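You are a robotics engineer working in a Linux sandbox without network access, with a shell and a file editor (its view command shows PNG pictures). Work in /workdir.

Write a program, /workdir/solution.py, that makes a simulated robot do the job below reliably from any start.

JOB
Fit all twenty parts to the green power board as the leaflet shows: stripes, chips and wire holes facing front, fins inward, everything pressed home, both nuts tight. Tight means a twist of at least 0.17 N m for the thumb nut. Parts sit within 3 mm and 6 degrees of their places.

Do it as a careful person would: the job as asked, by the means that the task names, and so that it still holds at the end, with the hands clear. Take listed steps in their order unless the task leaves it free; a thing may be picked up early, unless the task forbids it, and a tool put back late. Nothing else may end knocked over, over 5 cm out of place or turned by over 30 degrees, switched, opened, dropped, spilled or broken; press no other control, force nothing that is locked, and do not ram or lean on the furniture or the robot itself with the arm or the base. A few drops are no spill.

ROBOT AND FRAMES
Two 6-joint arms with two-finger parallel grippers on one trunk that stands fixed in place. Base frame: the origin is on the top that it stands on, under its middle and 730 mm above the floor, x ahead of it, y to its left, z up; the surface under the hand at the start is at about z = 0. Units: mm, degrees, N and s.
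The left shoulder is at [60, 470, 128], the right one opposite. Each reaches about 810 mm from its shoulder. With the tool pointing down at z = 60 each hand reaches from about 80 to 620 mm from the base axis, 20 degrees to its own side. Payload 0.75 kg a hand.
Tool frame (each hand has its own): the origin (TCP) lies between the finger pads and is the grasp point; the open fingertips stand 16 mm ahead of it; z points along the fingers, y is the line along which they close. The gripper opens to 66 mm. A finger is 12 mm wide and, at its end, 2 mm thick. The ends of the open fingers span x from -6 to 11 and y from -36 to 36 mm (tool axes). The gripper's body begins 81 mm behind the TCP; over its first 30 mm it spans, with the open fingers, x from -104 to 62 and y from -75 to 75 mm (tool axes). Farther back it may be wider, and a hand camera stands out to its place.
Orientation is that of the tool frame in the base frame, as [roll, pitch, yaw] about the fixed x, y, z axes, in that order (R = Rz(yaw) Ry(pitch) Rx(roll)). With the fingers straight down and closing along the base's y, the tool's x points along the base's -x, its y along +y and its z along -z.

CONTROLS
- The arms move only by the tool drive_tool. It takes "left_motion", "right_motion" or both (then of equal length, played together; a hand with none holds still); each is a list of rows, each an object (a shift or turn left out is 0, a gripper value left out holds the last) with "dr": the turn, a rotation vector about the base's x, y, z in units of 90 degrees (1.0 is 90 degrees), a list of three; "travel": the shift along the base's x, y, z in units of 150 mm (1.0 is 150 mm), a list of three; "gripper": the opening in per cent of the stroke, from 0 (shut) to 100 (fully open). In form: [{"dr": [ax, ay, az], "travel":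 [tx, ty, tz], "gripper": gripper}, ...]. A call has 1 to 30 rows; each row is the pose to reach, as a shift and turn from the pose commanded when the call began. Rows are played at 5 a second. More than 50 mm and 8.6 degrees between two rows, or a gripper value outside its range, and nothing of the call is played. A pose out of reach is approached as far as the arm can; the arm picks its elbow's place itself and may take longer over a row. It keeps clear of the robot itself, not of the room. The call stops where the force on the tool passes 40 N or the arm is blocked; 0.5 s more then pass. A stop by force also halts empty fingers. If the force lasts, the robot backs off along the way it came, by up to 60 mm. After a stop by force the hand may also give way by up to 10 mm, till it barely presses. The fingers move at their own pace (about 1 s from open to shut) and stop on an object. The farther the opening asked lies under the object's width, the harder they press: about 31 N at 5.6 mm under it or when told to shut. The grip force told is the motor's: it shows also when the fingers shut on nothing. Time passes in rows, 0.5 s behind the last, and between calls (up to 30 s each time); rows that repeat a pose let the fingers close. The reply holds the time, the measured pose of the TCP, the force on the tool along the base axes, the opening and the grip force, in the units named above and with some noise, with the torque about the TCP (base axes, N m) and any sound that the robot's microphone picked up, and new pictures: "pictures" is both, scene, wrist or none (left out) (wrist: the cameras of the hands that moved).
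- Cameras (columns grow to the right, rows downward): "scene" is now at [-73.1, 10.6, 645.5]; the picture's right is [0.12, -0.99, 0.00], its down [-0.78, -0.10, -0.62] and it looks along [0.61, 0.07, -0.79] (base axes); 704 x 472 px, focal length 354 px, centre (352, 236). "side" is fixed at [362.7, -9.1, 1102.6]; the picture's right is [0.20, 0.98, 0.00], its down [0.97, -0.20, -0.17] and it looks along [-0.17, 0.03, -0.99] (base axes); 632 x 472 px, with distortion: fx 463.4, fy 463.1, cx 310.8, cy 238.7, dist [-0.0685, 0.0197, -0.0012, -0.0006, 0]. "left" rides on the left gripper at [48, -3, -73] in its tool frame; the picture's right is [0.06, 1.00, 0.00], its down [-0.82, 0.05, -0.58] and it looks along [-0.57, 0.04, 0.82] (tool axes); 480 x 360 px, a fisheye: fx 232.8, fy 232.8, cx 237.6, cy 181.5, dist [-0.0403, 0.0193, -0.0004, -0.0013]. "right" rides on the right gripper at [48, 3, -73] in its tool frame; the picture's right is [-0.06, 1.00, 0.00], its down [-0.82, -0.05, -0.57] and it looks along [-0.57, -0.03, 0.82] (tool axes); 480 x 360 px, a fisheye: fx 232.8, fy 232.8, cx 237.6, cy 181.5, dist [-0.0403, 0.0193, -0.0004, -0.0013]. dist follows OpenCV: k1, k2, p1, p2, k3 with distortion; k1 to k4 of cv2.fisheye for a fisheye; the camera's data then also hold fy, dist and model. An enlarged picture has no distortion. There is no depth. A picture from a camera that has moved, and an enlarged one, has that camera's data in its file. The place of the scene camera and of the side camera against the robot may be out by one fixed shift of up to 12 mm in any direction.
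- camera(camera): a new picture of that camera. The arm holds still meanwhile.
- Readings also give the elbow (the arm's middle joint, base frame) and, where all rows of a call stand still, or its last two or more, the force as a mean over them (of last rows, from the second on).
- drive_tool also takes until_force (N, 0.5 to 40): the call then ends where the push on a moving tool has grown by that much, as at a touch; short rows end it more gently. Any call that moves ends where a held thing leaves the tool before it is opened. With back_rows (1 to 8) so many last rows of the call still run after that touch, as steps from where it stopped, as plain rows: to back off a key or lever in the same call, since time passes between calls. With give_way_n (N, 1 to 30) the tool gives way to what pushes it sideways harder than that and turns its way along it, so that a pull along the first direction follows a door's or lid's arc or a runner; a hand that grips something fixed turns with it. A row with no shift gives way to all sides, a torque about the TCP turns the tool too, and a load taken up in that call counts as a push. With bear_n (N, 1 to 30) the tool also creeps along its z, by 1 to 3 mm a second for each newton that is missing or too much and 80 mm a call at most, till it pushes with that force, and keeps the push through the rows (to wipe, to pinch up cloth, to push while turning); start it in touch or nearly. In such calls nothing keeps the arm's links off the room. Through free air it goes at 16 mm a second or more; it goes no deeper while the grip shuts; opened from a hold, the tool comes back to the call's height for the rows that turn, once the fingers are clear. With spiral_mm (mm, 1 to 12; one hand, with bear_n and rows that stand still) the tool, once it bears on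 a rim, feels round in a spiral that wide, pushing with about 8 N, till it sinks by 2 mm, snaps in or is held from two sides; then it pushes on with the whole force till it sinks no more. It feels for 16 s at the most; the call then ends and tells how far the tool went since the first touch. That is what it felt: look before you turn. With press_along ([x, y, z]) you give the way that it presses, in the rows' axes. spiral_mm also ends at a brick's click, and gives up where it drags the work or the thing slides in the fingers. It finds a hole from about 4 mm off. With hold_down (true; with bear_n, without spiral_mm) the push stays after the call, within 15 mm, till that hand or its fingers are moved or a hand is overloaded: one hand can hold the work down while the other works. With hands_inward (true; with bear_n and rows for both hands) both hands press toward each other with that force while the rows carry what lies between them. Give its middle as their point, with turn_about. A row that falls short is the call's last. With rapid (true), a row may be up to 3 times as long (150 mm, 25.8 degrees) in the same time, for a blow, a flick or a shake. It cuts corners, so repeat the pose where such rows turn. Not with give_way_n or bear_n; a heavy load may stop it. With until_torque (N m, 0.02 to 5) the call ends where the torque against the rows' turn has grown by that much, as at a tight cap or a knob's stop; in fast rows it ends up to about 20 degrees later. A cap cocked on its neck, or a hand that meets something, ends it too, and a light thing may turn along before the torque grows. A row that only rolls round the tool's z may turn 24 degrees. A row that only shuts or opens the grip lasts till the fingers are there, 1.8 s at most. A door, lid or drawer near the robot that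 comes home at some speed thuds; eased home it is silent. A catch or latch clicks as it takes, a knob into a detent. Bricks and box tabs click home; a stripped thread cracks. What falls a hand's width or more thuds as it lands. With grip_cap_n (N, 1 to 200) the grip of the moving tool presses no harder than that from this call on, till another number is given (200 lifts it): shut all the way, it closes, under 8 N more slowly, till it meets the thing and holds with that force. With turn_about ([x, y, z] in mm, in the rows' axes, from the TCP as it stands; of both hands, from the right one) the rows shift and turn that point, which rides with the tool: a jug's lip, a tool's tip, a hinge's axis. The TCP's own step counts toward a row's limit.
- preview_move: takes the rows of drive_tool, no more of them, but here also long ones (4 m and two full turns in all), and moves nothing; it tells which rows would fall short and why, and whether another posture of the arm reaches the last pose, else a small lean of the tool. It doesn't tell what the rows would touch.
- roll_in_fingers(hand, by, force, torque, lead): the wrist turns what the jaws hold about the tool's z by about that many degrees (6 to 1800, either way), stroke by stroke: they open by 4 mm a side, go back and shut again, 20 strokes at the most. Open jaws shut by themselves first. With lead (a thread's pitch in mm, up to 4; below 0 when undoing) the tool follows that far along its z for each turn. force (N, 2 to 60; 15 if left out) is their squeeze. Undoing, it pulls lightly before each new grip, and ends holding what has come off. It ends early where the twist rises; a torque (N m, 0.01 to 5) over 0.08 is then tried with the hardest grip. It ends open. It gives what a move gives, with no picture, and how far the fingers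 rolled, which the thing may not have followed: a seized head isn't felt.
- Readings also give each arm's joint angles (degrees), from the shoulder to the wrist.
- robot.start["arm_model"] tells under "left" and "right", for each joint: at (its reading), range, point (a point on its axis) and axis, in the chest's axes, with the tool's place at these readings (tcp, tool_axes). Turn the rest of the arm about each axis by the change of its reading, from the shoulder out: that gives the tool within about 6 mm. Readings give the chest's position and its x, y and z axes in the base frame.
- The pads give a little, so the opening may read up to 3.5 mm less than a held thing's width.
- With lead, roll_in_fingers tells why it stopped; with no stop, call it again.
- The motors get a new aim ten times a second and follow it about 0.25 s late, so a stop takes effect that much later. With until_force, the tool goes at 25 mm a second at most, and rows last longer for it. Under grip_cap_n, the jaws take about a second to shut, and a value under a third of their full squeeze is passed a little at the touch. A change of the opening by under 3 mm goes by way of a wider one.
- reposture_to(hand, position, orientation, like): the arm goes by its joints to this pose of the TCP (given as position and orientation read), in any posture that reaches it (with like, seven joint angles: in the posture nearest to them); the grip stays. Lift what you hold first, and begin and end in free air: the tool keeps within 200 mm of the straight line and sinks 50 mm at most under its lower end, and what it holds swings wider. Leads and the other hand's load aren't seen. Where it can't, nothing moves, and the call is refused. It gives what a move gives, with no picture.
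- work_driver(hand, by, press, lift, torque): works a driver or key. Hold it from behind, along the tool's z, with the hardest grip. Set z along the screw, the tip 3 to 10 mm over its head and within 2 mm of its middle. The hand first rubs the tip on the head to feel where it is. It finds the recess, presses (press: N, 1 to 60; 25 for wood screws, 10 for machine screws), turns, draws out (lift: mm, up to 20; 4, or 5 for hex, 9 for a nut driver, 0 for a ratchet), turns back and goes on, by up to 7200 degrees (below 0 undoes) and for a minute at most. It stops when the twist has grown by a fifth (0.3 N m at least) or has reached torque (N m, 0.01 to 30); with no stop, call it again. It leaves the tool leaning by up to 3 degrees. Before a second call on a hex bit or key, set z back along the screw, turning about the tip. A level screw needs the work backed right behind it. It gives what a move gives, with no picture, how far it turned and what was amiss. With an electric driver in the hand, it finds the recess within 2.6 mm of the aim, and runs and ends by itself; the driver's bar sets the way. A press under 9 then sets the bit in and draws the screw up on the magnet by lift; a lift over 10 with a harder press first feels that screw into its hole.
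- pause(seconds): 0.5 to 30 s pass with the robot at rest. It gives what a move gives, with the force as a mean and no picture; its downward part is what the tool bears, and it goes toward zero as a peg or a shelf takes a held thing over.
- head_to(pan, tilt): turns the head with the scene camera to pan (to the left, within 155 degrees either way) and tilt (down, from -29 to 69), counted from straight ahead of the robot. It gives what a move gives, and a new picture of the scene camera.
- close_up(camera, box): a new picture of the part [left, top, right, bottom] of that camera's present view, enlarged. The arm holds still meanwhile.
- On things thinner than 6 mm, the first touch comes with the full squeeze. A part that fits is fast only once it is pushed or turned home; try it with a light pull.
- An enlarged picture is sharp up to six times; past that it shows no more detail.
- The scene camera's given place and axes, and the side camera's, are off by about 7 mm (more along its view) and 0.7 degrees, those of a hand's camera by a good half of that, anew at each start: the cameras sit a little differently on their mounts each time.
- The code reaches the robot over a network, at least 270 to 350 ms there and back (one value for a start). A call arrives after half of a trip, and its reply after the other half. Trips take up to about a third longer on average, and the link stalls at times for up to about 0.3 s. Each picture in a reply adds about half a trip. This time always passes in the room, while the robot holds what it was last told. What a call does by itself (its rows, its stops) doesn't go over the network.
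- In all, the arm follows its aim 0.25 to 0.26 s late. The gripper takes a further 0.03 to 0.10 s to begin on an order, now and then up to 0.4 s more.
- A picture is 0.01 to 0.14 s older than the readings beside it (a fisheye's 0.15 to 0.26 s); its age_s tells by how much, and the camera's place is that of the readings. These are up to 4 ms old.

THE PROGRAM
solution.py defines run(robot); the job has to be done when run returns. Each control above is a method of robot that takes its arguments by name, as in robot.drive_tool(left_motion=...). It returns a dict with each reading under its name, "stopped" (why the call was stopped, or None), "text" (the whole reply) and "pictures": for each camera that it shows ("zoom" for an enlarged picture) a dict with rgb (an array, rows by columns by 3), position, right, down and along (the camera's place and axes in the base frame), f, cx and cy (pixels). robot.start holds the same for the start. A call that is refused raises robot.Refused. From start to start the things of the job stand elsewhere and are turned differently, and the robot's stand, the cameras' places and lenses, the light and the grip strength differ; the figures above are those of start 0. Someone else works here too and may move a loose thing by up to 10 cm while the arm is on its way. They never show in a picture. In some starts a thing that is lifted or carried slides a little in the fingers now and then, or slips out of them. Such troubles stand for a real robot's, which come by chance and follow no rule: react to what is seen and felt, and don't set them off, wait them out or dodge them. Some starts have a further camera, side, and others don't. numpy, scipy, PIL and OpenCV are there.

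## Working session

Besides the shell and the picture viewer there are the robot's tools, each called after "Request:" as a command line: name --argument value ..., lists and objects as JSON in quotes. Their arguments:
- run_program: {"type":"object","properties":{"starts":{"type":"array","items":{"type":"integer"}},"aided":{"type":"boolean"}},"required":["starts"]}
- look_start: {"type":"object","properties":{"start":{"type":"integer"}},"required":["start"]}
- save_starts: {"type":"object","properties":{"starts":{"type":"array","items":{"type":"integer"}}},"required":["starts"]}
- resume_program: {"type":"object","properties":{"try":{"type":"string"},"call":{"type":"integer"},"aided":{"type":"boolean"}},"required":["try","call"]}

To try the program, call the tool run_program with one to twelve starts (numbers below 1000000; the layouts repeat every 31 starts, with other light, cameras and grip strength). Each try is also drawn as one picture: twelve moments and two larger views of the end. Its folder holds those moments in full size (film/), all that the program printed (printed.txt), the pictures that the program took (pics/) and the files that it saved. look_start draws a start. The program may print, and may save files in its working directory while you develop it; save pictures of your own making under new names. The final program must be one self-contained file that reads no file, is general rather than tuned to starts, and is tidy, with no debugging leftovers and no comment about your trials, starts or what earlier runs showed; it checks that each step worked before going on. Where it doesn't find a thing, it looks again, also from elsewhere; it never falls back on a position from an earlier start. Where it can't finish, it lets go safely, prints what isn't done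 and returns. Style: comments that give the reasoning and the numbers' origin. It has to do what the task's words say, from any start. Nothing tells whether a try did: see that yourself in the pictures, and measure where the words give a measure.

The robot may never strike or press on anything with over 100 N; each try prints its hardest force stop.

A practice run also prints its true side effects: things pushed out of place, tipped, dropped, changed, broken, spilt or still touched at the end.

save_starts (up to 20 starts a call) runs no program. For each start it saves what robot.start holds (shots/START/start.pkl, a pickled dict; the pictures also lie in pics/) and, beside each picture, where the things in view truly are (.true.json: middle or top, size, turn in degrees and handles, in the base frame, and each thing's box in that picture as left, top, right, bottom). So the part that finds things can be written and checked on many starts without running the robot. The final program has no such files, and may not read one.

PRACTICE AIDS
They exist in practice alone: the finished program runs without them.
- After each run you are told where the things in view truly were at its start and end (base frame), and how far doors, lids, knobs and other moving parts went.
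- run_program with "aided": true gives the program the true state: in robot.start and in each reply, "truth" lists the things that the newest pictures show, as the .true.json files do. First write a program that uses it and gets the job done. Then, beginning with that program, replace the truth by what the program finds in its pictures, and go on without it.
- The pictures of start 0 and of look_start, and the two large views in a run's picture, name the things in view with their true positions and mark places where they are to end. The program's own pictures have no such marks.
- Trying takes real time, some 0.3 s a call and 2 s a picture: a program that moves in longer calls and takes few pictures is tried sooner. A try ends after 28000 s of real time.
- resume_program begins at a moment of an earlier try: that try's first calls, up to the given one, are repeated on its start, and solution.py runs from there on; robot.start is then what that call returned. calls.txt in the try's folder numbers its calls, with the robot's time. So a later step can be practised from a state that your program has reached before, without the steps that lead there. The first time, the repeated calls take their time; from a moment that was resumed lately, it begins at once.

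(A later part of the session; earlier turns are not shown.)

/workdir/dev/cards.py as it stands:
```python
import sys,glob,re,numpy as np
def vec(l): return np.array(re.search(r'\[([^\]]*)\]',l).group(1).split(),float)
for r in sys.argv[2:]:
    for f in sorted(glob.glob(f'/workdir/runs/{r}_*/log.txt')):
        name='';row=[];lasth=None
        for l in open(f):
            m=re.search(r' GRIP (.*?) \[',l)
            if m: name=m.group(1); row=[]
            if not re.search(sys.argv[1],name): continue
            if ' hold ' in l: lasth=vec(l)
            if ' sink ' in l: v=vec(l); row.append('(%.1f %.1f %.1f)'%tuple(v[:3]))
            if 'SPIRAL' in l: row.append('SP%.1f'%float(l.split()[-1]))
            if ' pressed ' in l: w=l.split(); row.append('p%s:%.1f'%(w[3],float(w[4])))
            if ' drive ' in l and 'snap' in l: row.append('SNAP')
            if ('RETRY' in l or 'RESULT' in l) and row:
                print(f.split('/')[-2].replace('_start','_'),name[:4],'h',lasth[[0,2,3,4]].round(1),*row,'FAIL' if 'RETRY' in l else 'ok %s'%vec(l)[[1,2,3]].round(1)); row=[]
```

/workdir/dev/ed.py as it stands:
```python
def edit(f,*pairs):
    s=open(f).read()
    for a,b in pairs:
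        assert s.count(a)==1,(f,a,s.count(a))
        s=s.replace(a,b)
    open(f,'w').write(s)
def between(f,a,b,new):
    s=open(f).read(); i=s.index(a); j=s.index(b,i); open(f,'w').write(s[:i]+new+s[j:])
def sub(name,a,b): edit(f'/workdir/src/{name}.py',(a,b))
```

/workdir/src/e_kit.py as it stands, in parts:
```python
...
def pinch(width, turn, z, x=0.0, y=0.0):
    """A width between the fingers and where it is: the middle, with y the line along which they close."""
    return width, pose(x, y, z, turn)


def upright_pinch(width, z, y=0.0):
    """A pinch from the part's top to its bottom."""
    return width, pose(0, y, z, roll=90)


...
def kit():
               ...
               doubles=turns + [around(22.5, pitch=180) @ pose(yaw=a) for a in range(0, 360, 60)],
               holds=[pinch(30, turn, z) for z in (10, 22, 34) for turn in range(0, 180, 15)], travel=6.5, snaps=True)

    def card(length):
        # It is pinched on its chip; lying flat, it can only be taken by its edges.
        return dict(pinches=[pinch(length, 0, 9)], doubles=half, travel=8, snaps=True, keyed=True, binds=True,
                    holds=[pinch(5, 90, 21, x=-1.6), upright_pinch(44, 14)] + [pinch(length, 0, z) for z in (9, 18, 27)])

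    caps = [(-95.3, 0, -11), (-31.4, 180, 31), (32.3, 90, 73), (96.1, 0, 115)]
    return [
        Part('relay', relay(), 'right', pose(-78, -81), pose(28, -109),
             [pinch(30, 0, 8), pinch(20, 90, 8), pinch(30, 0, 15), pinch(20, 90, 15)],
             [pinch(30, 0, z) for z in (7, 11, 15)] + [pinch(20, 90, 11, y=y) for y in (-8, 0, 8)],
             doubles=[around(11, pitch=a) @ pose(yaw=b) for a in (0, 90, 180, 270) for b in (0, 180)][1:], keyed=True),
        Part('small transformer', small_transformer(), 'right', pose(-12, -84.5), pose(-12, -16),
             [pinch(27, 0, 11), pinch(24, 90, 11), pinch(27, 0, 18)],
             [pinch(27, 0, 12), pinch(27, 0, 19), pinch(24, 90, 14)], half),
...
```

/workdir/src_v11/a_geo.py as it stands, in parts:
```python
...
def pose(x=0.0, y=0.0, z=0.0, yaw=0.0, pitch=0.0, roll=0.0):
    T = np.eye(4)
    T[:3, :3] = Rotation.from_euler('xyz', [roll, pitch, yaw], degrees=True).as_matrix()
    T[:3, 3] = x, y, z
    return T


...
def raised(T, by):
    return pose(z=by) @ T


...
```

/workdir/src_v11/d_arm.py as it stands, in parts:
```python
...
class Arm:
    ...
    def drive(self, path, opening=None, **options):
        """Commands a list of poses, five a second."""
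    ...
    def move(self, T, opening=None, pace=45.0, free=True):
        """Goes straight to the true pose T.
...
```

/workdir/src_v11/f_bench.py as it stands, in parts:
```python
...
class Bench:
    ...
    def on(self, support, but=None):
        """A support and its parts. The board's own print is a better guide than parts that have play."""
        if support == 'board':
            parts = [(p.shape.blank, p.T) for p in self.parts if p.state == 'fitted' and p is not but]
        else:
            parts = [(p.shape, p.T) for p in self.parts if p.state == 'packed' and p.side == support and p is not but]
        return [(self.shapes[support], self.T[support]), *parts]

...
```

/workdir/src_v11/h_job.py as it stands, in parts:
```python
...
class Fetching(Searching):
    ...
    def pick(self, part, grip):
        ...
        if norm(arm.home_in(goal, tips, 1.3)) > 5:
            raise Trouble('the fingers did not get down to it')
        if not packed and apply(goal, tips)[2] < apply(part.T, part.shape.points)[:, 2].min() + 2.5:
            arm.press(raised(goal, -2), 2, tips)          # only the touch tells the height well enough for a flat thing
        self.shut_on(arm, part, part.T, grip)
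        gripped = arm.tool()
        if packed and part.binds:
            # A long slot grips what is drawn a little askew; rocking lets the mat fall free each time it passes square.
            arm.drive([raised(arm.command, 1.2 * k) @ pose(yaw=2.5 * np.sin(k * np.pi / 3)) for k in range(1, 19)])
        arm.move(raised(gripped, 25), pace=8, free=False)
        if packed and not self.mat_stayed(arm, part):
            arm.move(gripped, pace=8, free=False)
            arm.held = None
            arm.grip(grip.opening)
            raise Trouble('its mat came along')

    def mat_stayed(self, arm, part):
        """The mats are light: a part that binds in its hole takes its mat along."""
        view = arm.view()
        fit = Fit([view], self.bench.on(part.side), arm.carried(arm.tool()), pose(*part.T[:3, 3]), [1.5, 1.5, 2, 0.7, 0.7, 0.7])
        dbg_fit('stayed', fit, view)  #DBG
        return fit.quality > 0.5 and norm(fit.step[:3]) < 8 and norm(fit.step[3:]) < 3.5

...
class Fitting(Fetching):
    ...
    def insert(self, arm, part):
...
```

```bash
cd /workdir/dev; python cards.py card 044 | cut -c1-170; grep -h "GRIP\|fit stayed" ../runs/04[34]_start3[1256]/log.txt | cut -c1-110; grep -h "fit part" ../runs/044_start31/log.txt | cut -c1-90; grep -B8 "fit stayed" ../runs/044_start32/log.txt | cut -c1-150 | head -24
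```

```text
044_31 red  h [-0.6 -1.6 -0.5 -1.1] (0.2 3.3 6.9) (0.3 4.4 6.7) SNAP SP0.2 ok [-0.5  0.4  0.9]
044_31 blue h [-0.5 -1.3  0.8 -0.7] (-2.0 0.2 6.7) (-0.9 1.4 6.3) SNAP SP-0.2 ok [-0.3  0.7  1.5]
044_32 blue h [-0.7 -2.2  0.1 -1. ] (0.7 0.5 7.0) (0.7 0.5 4.6) SNAP p12:-0.5 ok [-0.  -0.3  0.3]
044_33 red  h [ 0.  -0.4 -0.1 -0.9] (1.8 0.9 6.4) (2.1 1.5 6.2) SNAP SP-0.4 ok [ 0.2  0.6 -0.7]
044_33 blue h [-1.  -1.5  0.2 -1.2] (0.1 -0.3 5.2) (0.2 0.5 2.1) (0.2 0.5 1.7) SNAP p12:-0.8 ok [-0.1 -0.   0.1]
044_34 red  h [-0.3 -1.5 -0.4 -1.1] (-2.5 1.6 7.1) (-2.2 2.0 6.8) SNAP SP0.3 ok [-0.5  1.1  1.5]
044_34 blue h [-1.1 -2.5  0.3 -1.2] (-0.4 2.0 7.0) (0.9 1.2 2.0) (0.9 1.1 1.9) SNAP p12:-0.2 ok [ 0.4  0.5 -0.2]
044_35 red  h [-1.5 -1.  -0.1 -1.4] (1.7 0.9 7.0) (1.7 1.8 6.8) SNAP SP-0.1 ok [ 0.3  0.2 -0.7]
044_35 blue h [-0.8 -1.   0.4 -1.1] (0.2 -1.9 6.5) (1.0 -0.3 3.7) SNAP p12:-0.4 ok [-0.4  0.1  0.8]
044_36 blue h [ 0.2 -1.9  0.3 -1.1] (2.2 0.5 7.0) (3.1 1.8 6.8) SNAP SP-0.3 ok [ 0.6 -0.2 -0.7]
25 13s GRIP red card [('right', 1.0, 5, [-2, 0, 20, 0, 0, 90])]
39 47s   fit stayed q0.36 564 [-4.55 -3.6   3.05  0.84  0.57 -0.58]  +- [0.05 0.08 0.09 0.1  0.07 0.05]
43 58s GRIP blue card [('right', 0.0, 5, [-2, 0, 20, 0, 0, 90])]
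53 75s   fit stayed q0.95 538 [-5.49 -4.09 -0.18 -0.09 -0.32  1.26]  +- [0.06 0.05 0.07 0.09 0.07 0.03]
24 14s GRIP red card [('right', 0.4, 5, [-2, 0, 20, 0, 0, 90])]
38 49s   fit stayed q0.47 538 [-5.65 -2.46  1.6   0.85 -0.1  -1.26]  +- [0.05 0.06 0.09 0.1  0.07 0.04]
42 59s GRIP blue card [('right', 0.0, 5, [-2, 0, 20, 0, 0, 90])]
52 78s   fit stayed q0.94 447 [-4.53 -3.95  0.16 -0.   -0.2   1.59]  +- [0.05 0.05 0.07 0.09 0.08 0.03]
24 16s GRIP red card [('right', 0.6, 5, [-2, 0, 20, 0, 0, 90])]
39 52s   fit stayed q0.86 480 [-0.1   0.01  0.09 -0.05 -0.03  0.03]  +- [0.04 0.04 0.06 0.07 0.05 0.03]
115 182s GRIP blue card [('right', 0.0, 5, [-2, 0, 20, 0, 0, 90])]
125 201s   fit stayed q0.93 402 [-4.15 -3.21 -0.16 -0.09 -0.26  1.31]  +- [0.06 0.05 0.06 0.1  0.07 0.03]
24 14s GRIP red card [('right', 0.7, 5, [-2, 0, 20, 0, 0, 90])]
38 49s   fit stayed q0.49 530 [-4.15 -2.29  0.63  0.54  1.56 -0.55]  +- [0.05 0.06 0.08 0.09 0.06 0.04]
42 60s GRIP blue card [('right', 0.0, 5, [-2, 0, 20, 0, 0, 90])]
52 77s   fit stayed q0.89 395 [-5.69 -3.1  -0.22  0.01 -0.04  1.62]  +- [0.06 0.05 0.07 0.1  0.08 0.03]
25 13s GRIP red card [('right', 0.7, 39.6, [0, 0, 9, 0, 0, 180])]
39 44s   fit stayed q0.58 280 [-3.17 -4.16 -4.    0.5  -0.42  1.78]  +- [0.15 0.2  0.21 0.16 0.17 0.08]
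56 78s GRIP blue card [('right', 0.0, 51.6, [0, 0, 9, 0, 0, 0])]
69 104s   fit stayed q0.52 128 [-1.03 -5.18 -3.53 -0.2   0.15  0.49]  +- [0.44 0.31 0.81 0.58 0.58 0.15]
24 14s GRIP red card [('right', 0.6, 39.6, [0, 0, 9, 0, 0, 180])]
38 47s   fit stayed q0.44 210 [-4.64 -2.06 -0.02 -0.98  0.45  0.18]  +- [0.26 0.3  0.12 0.17 0.13 0.19]
42 56s GRIP blue card [('right', 0.0, 51.6, [0, 0, 9, 0, 0, 0])]
52 74s   fit stayed q1.00 70 [-0.6  -1.51 -2.45 -0.13  0.19  0.99]  +- [1.28 0.5  1.33 0.63 0.6  0.17]
24 16s GRIP red card [('right', 0.6, 39.6, [0, 0, 9, 0, 0, 180])]
38 49s   fit stayed q0.75 204 [-4.53 -1.44 -1.19 -0.29  0.07  0.4 ]  +- [0.29 0.28 0.22 0.16 0.13 0.18]
58 85s GRIP blue card [('right', 0.0, 51.6, [0, 0, 9, 0, 0, 0])]
71 111s   fit stayed q1.00 71 [-0.74 -2.73 -3.32 -0.21  0.05  1.49]  +- [1.31 0.44 1.32 0.62 0.58 0.19]
24 14s GRIP red card [('right', 0.6, 39.6, [0, 0, 9, 0, 0, 180])]
38 46s   fit stayed q0.43 210 [-4.69 -3.91  0.2   0.32  1.03  1.03]  +- [0.38 0.28 0.14 0.16 0.16 0.22]
42 56s GRIP blue card [('right', 0.0, 51.6, [0, 0, 9, 0, 0, 0])]
52 74s   fit stayed q1.00 71 [-1.48 -3.3  -4.04 -0.14  0.48  0.68]  +- [1.34 0.29 1.33 0.63 0.59 0.16]
32 32s   fit part q1.00 77 [ 0.12 -0.09  0.01  0.   -0.06  0.15]  +- [0.16 0.2  0.29 0.19 
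34 35s   fit part q0.99 112 [-0.11 -0.06 -0.13  0.03  0.06 -0.09]  +- [0.14 0.13 0.24 0.19
45 57s   fit part q0.98 295 [-0.56 -0.03 -0.2  -0.48 -1.19 -0.03]  +- [0.04 0.03 0.08 0.1 
48 60s   fit part q0.99 296 [-0.1  -0.03 -0.01  0.01 -0.18  0.02]  +- [0.05 0.03 0.08 0.1 
56 78s   fit part q0.98 90 [ 0.73 -0.5   0.42  0.88 -2.43 -0.42]  +- [0.26 0.24 0.68 0.63 
56 78s   fit part q0.97 69 [ 0.98 -0.48 -3.91  0.73 -2.05 -0.28]  +- [0.26 0.27 0.7  0.6  
62 91s   fit part q0.84 130 [ 0.09 -0.16 -0.11 -0.   -0.08  0.46]  +- [0.14 0.18 0.28 0.19
64 94s   fit part q0.94 181 [ 0.02  0.1  -0.07 -0.05  0.03 -0.6 ]  +- [0.13 0.11 0.23 0.19
74 110s   fit part q0.86 384 [ 0.07 -0.14 -0.97  0.72 -1.12 -0.62]  +- [0.05 0.03 0.09 0.1
77 112s   fit part q0.93 377 [ 0.2  -0.02  0.21  0.07  0.7   0.05]  +- [0.05 0.03 0.09 0.1
88 133s   fit part q0.97 146 [-0.67 -0.28  0.69  1.54 -1.23 -0.44]  +- [0.22 0.24 0.59 0.6
88 133s   fit part q0.94 140 [-0.69 -0.12 -3.73  1.71 -1.43 -0.33]  +- [0.22 0.27 0.62 0.6
33 36s   fit part q0.99 117 [-0.02 -0.03 -0.07  0.03  0.02 -0.06]  +- [0.13 0.12 0.24 0.18 0.15 0.33]
34 38s    drive r 3  [384.0, -261.9, 40.2] F [0.9, 0.2, 2.9] o 54.0 0.1 
34 38s     moved [ 0.54 -0.74 -0.27  0.09  0.08 -0.02] sag [-0.08  1.    0.17  0.06  0.23  0.12] 
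35 40s    drive r 1  [384.0, -261.3, 39.1] F [-0.9, 0.6, 5.7] o 38.8 32.9 
35 40s   shut [-0.7  -0.1   1.35 -0.04 -0.12 -0.2 ] width 39.6 38.8
36 45s    drive r 18  [378.9, -264.6, 43.6] F [1.3, 0.5, -6.4] o 38.8 32.5 
37 47s    drive r 5  [383.2, -260.8, 61.9] F [-1.0, -0.5, -5.0] o 38.8 33.2 
37 47s     moved [-0.52  0.27 -2.22 -0.27  0.34  0.46] sag [-0.08  1.    0.17  0.06  0.23  0.12] 
38 47s   fit stayed q0.44 210 [-4.64 -2.06 -0.02 -0.98  0.45  0.18]  +- [0.26 0.3  0.12 0.17 0.13 0.19]
--
47 64s   fit part q0.93 188 [ 0.05 -0.03 -0.06 -0.04 -0.01  0.03]  +- [0.11 0.11 0.22 0.18 0.15 0.21]
48 66s    drive r 3  [364.3, -181.5, 40.3] F [0.9, 0.9, 3.2] o 65.8 0.2 
48 66s     moved [-0.29  1.16  0.16 -0.12  0.21  0.11] sag [-0.05  1.13  0.18  0.04  0.14  0.03] 
49 68s    drive r 1  [364.3, -182.3, 38.4] F [-1.5, -0.5, 3.7] o 50.8 33.0 
49 68s   shut [ 0.59  0.35  1.75 -0.02  0.24 -0.24] width 51.6 50.8
50 72s    drive r 18  [361.4, -184.9, 43.3] F [1.1, 0.3, -7.1] o 50.8 32.8 
51 74s    drive r 5  [362.4, -182.1, 61.0] F [-0.2, -0.3, -4.6] o 50.8 33.1 
51 74s     moved [-1.79  0.18 -2.39 -0.11  0.39 -0.23] sag [-0.05  1.13  0.18  0.04  0.14  0.03] 
52 74s   fit stayed q1.00 70 [-0.6  -1.51 -2.45 -0.13  0.19  0.99]  +- [1.28 0.5  1.33 0.63 0.6  0.17]
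```

```bash
cd /workdir; python - <<'E'
import sys; sys.path.insert(0,'/workdir/dev')
from ed import *
between('/workdir/src/e_kit.py',"        # It is pinched on its chip;","    caps = [","""        # It is fitted by its ends. Held by its faces it pivots under a push, and the hand's camera sees it edge on.
        return dict(pinches=[pinch(length, 0, z) for z in (9, 23)], doubles=half, travel=8, snaps=True, keyed=True, binds=True,
                    holds=[pinch(5, 90, 21, x=-1.6), upright_pinch(44, 14)] + [pinch(length, 0, z) for z in (7, 18, 29)])

""")
sub('h_job',"""            arm.drive([raised(arm.command, 1.2 * k) @ pose(yaw=2.5 * np.sin(k * np.pi / 3)) for k in range(1, 19)])
""","""            arm.move(raised(gripped, 2), pace=5, free=False)
            arm.drive([raised(arm.command, 0.7 * k) @ pose(yaw=2.5 * np.sin(k * np.pi / 3)) for k in range(1, 19)])
""")
sub('h_job',"pose(*part.T[:3, 3]), [1.5, 1.5, 2, 0.7, 0.7, 0.7])","pose(*part.T[:3, 3]), [2.5, 2.5, 2, 0.7, 0.7, 1])")
E
W=200 dev/lg.sh 042_start51 1204 1310 "zzz" | grep -v "moved\|fit bearings\|repos\|fit tested\|fit search\|head\|doubles\|likeliest" | cut -c1-150 | head -90
```

```text
1204 2300s drive l 6 [294.6, -79.6, 89.8] F [-3.3, 7.1, 0.0] o 0.7 33.2 stops so far=1, the hardest at 40 N
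1204 2300s TURNED ROUND
1204 2300s TROUBLE blue card it is held the wrong way round
1205 2302s drive l 4 [289.8, -70.1, 147.2] F [-3.5, 7.8, 0.4] o 0.7 33.5 stops so far=1, the hardest at 40 N
1206 2305s drive l 10 [125.7, 120.3, 161.7] F [1.6, -8.4, 1.6] o 0.7 33.3 stops so far=1, the hardest at 40 N
1207 2308s drive l 6 [124.4, 118.8, 66.9] F [0.7, -1.2, 2.2] o 0.7 33.9 stops so far=1, the hardest at 40 N
1208 2309s drive l 5 [123.9, 118.4, 54.4] F [0.6, -2.5, 3.7] o 0.7 33.3 stops so far=1, the hardest at 40 N
1209 2311s drive l 1 [123.7, 118.6, 53.1] F [-0.4, -2.0, 3.4] o 14.7 0.0 stops so far=1, the hardest at 40 N
1210 2313s drive l 6 [123.8, 119.5, 129.0] F [-1.1, 0.4, -3.7] o 14.7 0.2 stops so far=1, the hardest at 40 N
1211 2317s drive l 18 [353.0, 496.8, 282.6] F [-6.1, -0.8, -6.0] o 39.8 0.0 stops so far=1, the hardest at 40 N
1222 2317s SPOTS [[90.0, 120.0, 0.0], [254.0, 78.0, 22.0], [117.0, 95.0, 0.0], [249.0, 124.0, 22.0]]
1226 2317s fit guess q.9 217 [-0.0 0.0 0 0 0.0 -0.0] [np.float64(0.905911330049262)]
1227 2335s drive l 17 [105.3, 110.4, 127.9] F [0.1, 7.4, -1.1] o 65.8 0.0 stops so far=1, the hardest at 40 N
1229 2335s fit found q1.0 172 [-0 0 0.0 -0 0 0] [0.9 1373.4 1 103.1 121.0 0.6 0.9 0 0.1]
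1229 2335s FOUND blue card stray [117.3 119.6 2.0 -3.9 -83.5 -4.7]
1230 2335s GRIP blue card [('left', 3.3, 51.6, [0, 0, 27, 0, 90, 0]), ('right', 3.6, 5, [-2, 0, 20, 0, 0, 90])]
1231 2349s drive l 16 [352.8, 497.7, 280.7] F [-6.3, -1.1, -6.1] o 39.8 0.0 stops so far=1, the hardest at 40 N
1232 2353s drive l 17 [98.4, 110.7, 126.7] F [-0.1, 6.5, -0.5] o 65.8 0.0 stops so far=1, the hardest at 40 N
1233 2355s drive l 6 [97.9, 109.4, 45.7] F [0.9, -1.2, 4.1] o 65.8 0.1 stops so far=1, the hardest at 40 N
1235 2355s fit part q.8 350 [-2.4 -1.5 0.2 -1.8 -0.8 0.1] 
1236 2358s drive l 3 [97.4, 109.8, 28.1] F [1.1, -1.8, 3.3] o 65.8 0.1 stops so far=1, the hardest at 40 N
1238 2358s fit part q.7 346 [1.7 -0.4 1.7 0.1 -0.5 0.2] 
1239 2361s drive l 2 [96.5, 108.5, 19.5] F [0.7, -1.6, 2.6] o 65.8 0.0 stops so far=1, the hardest at 40 N
1240 2362s drive l 2 [95.8, 110.5, 18.8] F [1.2, -6.5, -2.4] o 65.8 0.0 stops so far=1, the hardest at 40 N
1241 2364s drive l 1 [95.2, 111.5, 18.5] F [0.9, -7.5, -1.0] o 0.0 22.8 stops so far=1, the hardest at 40 N
1241 2364s shut [1.0 1.7 1.1 -1.8 0.1 -0.0] width 51.6 0.0
1242 2366s drive l 1 [94.3, 112.3, 19.2] F [0.1, -0.4, -3.2] o 66.0 0.2 stops so far=1, the hardest at 40 N
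1242 2366s TROUBLE blue card the fingers did not get it
1243 2368s drive l 7 [94.4, 114.0, 128.5] F [-0.1, -0.2, -4.5] o 66.0 0.0 stops so far=1, the hardest at 40 N
1244 2372s drive l 17 [353.0, 497.5, 281.5] F [-5.7, -0.4, -5.5] o 40.0 0.0 stops so far=1, the hardest at 40 N
1255 2372s SPOTS [[101.0, 139.0, 0.0], [254.0, 78.0, 22.0], [249.0, 124.0, 22.0], [375.0, -85.0, 36.0]]
1259 2372s fit guess q.7 189 [-0.0 0.0 0.0 0 -0.0 -0.0] [np.float64(0.705263157894737)]
1260 2390s drive l 16 [113.3, 128.7, 129.0] F [0.1, 7.3, -0.2] o 66.0 0.1 stops so far=1, the hardest at 40 N
1262 2390s fit found q.9 156 [0.0 -0.0 -0.0 -0.0 -0 -0] [0.9 1110.4 1 109.5 139.0 -1.6 0.9 0.0 0.1]
1262 2390s FOUND blue card stray [123.3 135.4 2.5 -9.0 -83.6 -13.8]
1263 2390s GRIP blue card [('left', 2.4, 51.6, [0, 0, 27, 0, 90, 0]), ('right', 3.6, 5, [-2, 0, 20, 0, 0, 90])]
1264 2403s drive l 16 [352.3, 497.6, 282.4] F [-6.5, -1.3, -6.3] o 40.0 0.0 stops so far=1, the hardest at 40 N
1265 2407s drive l 16 [104.3, 132.1, 127.7] F [-0.8, 7.0, -2.0] o 66.0 0.1 stops so far=1, the hardest at 40 N
1266 2409s drive l 6 [105.5, 130.6, 47.7] F [0.0, -1.8, 3.0] o 66.0 0.0 stops so far=1, the hardest at 40 N
1268 2409s fit part q.7 352 [-0.9 -1.4 1.4 -4.2 1.6 -0.5] 
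1269 2412s drive l 4 [103.0, 130.0, 28.9] F [0.4, -1.7, 2.7] o 66.0 0.0 stops so far=1, the hardest at 40 N
1271 2412s fit part q.8 342 [0.1 0.4 0.1 -0.2 -0.9 -0.0] 
1272 2415s drive l 3 [102.2, 130.6, 19.6] F [-0.3, -1.9, 3.3] o 66.0 0.0 stops so far=1, the hardest at 40 N
1273 2417s drive l 1 [101.9, 131.3, 18.5] F [0.6, 0.0, 0.4] o 0.0 23.1 stops so far=1, the hardest at 40 N
1273 2417s shut [0.0 0.4 1 -2.2 -0.1 -0.2] width 51.6 0.0
1274 2419s drive l 1 [100.5, 131.1, 18.2] F [-0.6, 0.5, 1.8] o 65.8 0.0 stops so far=1, the hardest at 40 N
1274 2419s TROUBLE blue card the fingers did not get it
1275 2421s drive l 7 [101.9, 133.3, 128.5] F [0.0, 1.3, -4.6] o 65.8 0.2 stops so far=1, the hardest at 40 N
1276 2425s drive l 16 [352.8, 496.9, 281.2] F [-6.2, -1.0, -6.6] o 39.8 0.0 stops so far=1, the hardest at 40 N
1287 2425s SPOTS [[117.0, 166.0, 0.0], [254.0, 78.0, 22.0], [249.0, 124.0, 22.0]]
1290 2425s fit guess q.8 228 [0.0 0.0 0.0 0.0 -0 0.0] [np.float64(0.896943231441049)]
1291 2443s drive l 15 [120.9, 153.9, 130.4] F [-0.5, 6.9, -1.3] o 65.8 0.1 stops so far=1, the hardest at 40 N
1293 2443s fit found q1.0 141 [-0.0 -0.0 0.0 -0 0 -0] [0.9 1274.1 1 121.2 166.5 -1.0 1 0.0 0.0]
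1293 2443s FOUND blue card stray [134.7 161.8 2.5 -12.7 -84.0 -16.6]
1294 2443s GRIP blue card [('left', 3.0, 51.6, [0, 0, 27, 0, 90, 0]), ('right', 3.6, 5, [-2, 0, 20, 0, 0, 90])]
1295 2456s drive l 15 [352.3, 498.1, 281.5] F [-6.2, -0.8, -5.8] o 39.8 0.0 stops so far=1, the hardest at 40 N
1296 2460s drive l 15 [116.6, 159.0, 128.1] F [0.0, 6.9, -2.3] o 65.8 0.0 stops so far=1, the hardest at 40 N
1297 2462s drive l 6 [116.8, 157.9, 46.5] F [0.6, -1.7, 3.5] o 65.8 0.1 stops so far=1, the hardest at 40 N
1299 2462s fit part q.8 349 [-0.1 -2.7 0.9 -0.9 -1.0 -0.1] 
1300 2465s drive l 3 [114.2, 157.3, 29.6] F [1.3, -1.9, 3.3] o 65.8 0.1 stops so far=1, the hardest at 40 N
1302 2465s fit part q.7 339 [-0.1 -0.1 -0.0 -2.0 1.3 0.1] 
1303 2468s drive l 3 [113.1, 158.2, 19.3] F [-1.0, -1.9, 3.5] o 65.8 0.0 stops so far=1, the hardest at 40 N
1304 2470s drive l 1 [112.6, 159.2, 18.4] F [-0.8, -0.5, 5.2] o 0.0 23.0 stops so far=1, the hardest at 40 N
1304 2470s shut [1.3 0.2 1.0 -1.5 0.3 -0.0] width 51.6 0.0
1305 2471s drive l 1 [112.1, 157.1, 18.5] F [-0.4, -0.8, 2.5] o 66.0 0.2 stops so far=1, the hardest at 40 N
1305 2471s TROUBLE blue card the fingers did not get it
1306 2474s drive l 7 [113.5, 157.4, 130.2] F [-1.5, 0.9, -4.2] o 66.0 0.1 stops so far=1, the hardest at 40 N
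1307 2478s drive l 15 [353.0, 498.1, 281.6] F [-5.5, -0.5, -5.2] o 40.0 0.0 stops so far=1, the hardest at 40 N
```

```bash
cd /workdir; ls; wc -l src/*.py; cat build.py; cat exp/full.py; ls runs 2>/dev/null | tail -5
```

```text
build.py
dev
exp
mont.py
pics
runs
shots
solution.py
src
src_v1
src_v10
src_v11
src_v2
src_v3
src_v4
src_v5
src_v6
src_v7
src_v8
src_v9
start0
tmp
   205 src/a_geo.py
   413 src/b_see.py
   217 src/c_models.py
   435 src/d_arm.py
   110 src/e_kit.py
   113 src/f_bench.py
   177 src/g_plan.py
   635 src/h_job.py
    31 src/z_dbg.py
  2336 total
"""build.py [main file] [state file]: writes solution.py (dev build keeps #DBG lines)."""
import sys, re, json, pickle, base64, zlib, os
PV=json.load(open('/workdir/dev/params.json'))
def bake(s):
    def f(m):
        v=PV.get(m.group(1),float(m.group(2))); v=round(v,2); return str(int(v)) if v==int(v) else str(v)
    return re.sub(r"P\('([\w.]+)', (-?[\d.]+)\)",f,s)
main=sys.argv[1]
parts=[open(f'/workdir/src/{n}.py').read() for n in ('a_geo','b_see','c_models','d_arm','e_kit','f_bench','g_plan','h_job','z_dbg')]
s=bake('\n\n'.join(parts))
if len(sys.argv)>2:
    s+='''

def restore(robot):
    import base64, zlib
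    d = _pk.loads(zlib.decompress(base64.b64decode(%r)))
    job = Job.__new__(Job); job.link = Link(robot); job.bench = Bench(job.link); job.bench.__dict__.update(d['bench'])
    job.bench.first_views = [dbg_unpack(v) for v in d['views']]; job.arms = {}; DBG.n = d['n']; parts = job.bench.parts
    for p, st in zip(parts, d['parts']): p.T, p.state, p.tried, p.strayed = (*st, False)[:4]
    for side, v in d['arms'].items():
        a = job.arms[side] = Arm.__new__(Arm); a.__dict__.update(v); a.link = job.link
        a.fixes = [(q, e if len(e) == 9 else a.least_error(q, a.forward(q + e))) for q, e in a.fixes]
        h = d['held'][side]; a.held = h and (parts[h[0]].shape, h[1])
        if h: parts[h[0]].planned = inv(h[1])
    return job
''' % base64.b64encode(zlib.compress(open(sys.argv[2],'rb').read())).decode()
s+='\n\n'+open(main).read()
open('/workdir/solution.py','w').write(s)
compile(s,'solution.py','exec')
def run(robot):
    job = Job(robot)
    try:
        job.prepare()
        DBG.views = True  #DBG
        job.assemble()
    except Trouble as trouble:
        print('Stopped:', trouble)
    for _ in range(3):
        with contextlib.suppress(Trouble):
            job.free_hands()
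            break
    dbg_fit('end', Fit([], [], [], np.eye(4), [1] * 6), job.bench.view(corners(job.bench.shapes['board'], job.bench.T['board'], 10)))  #DBG
    if job.undone():
        print('Not fitted:', ', '.join(part.name for part in job.undone()))
044_start32
044_start33
044_start34
044_start35
044_start36
```

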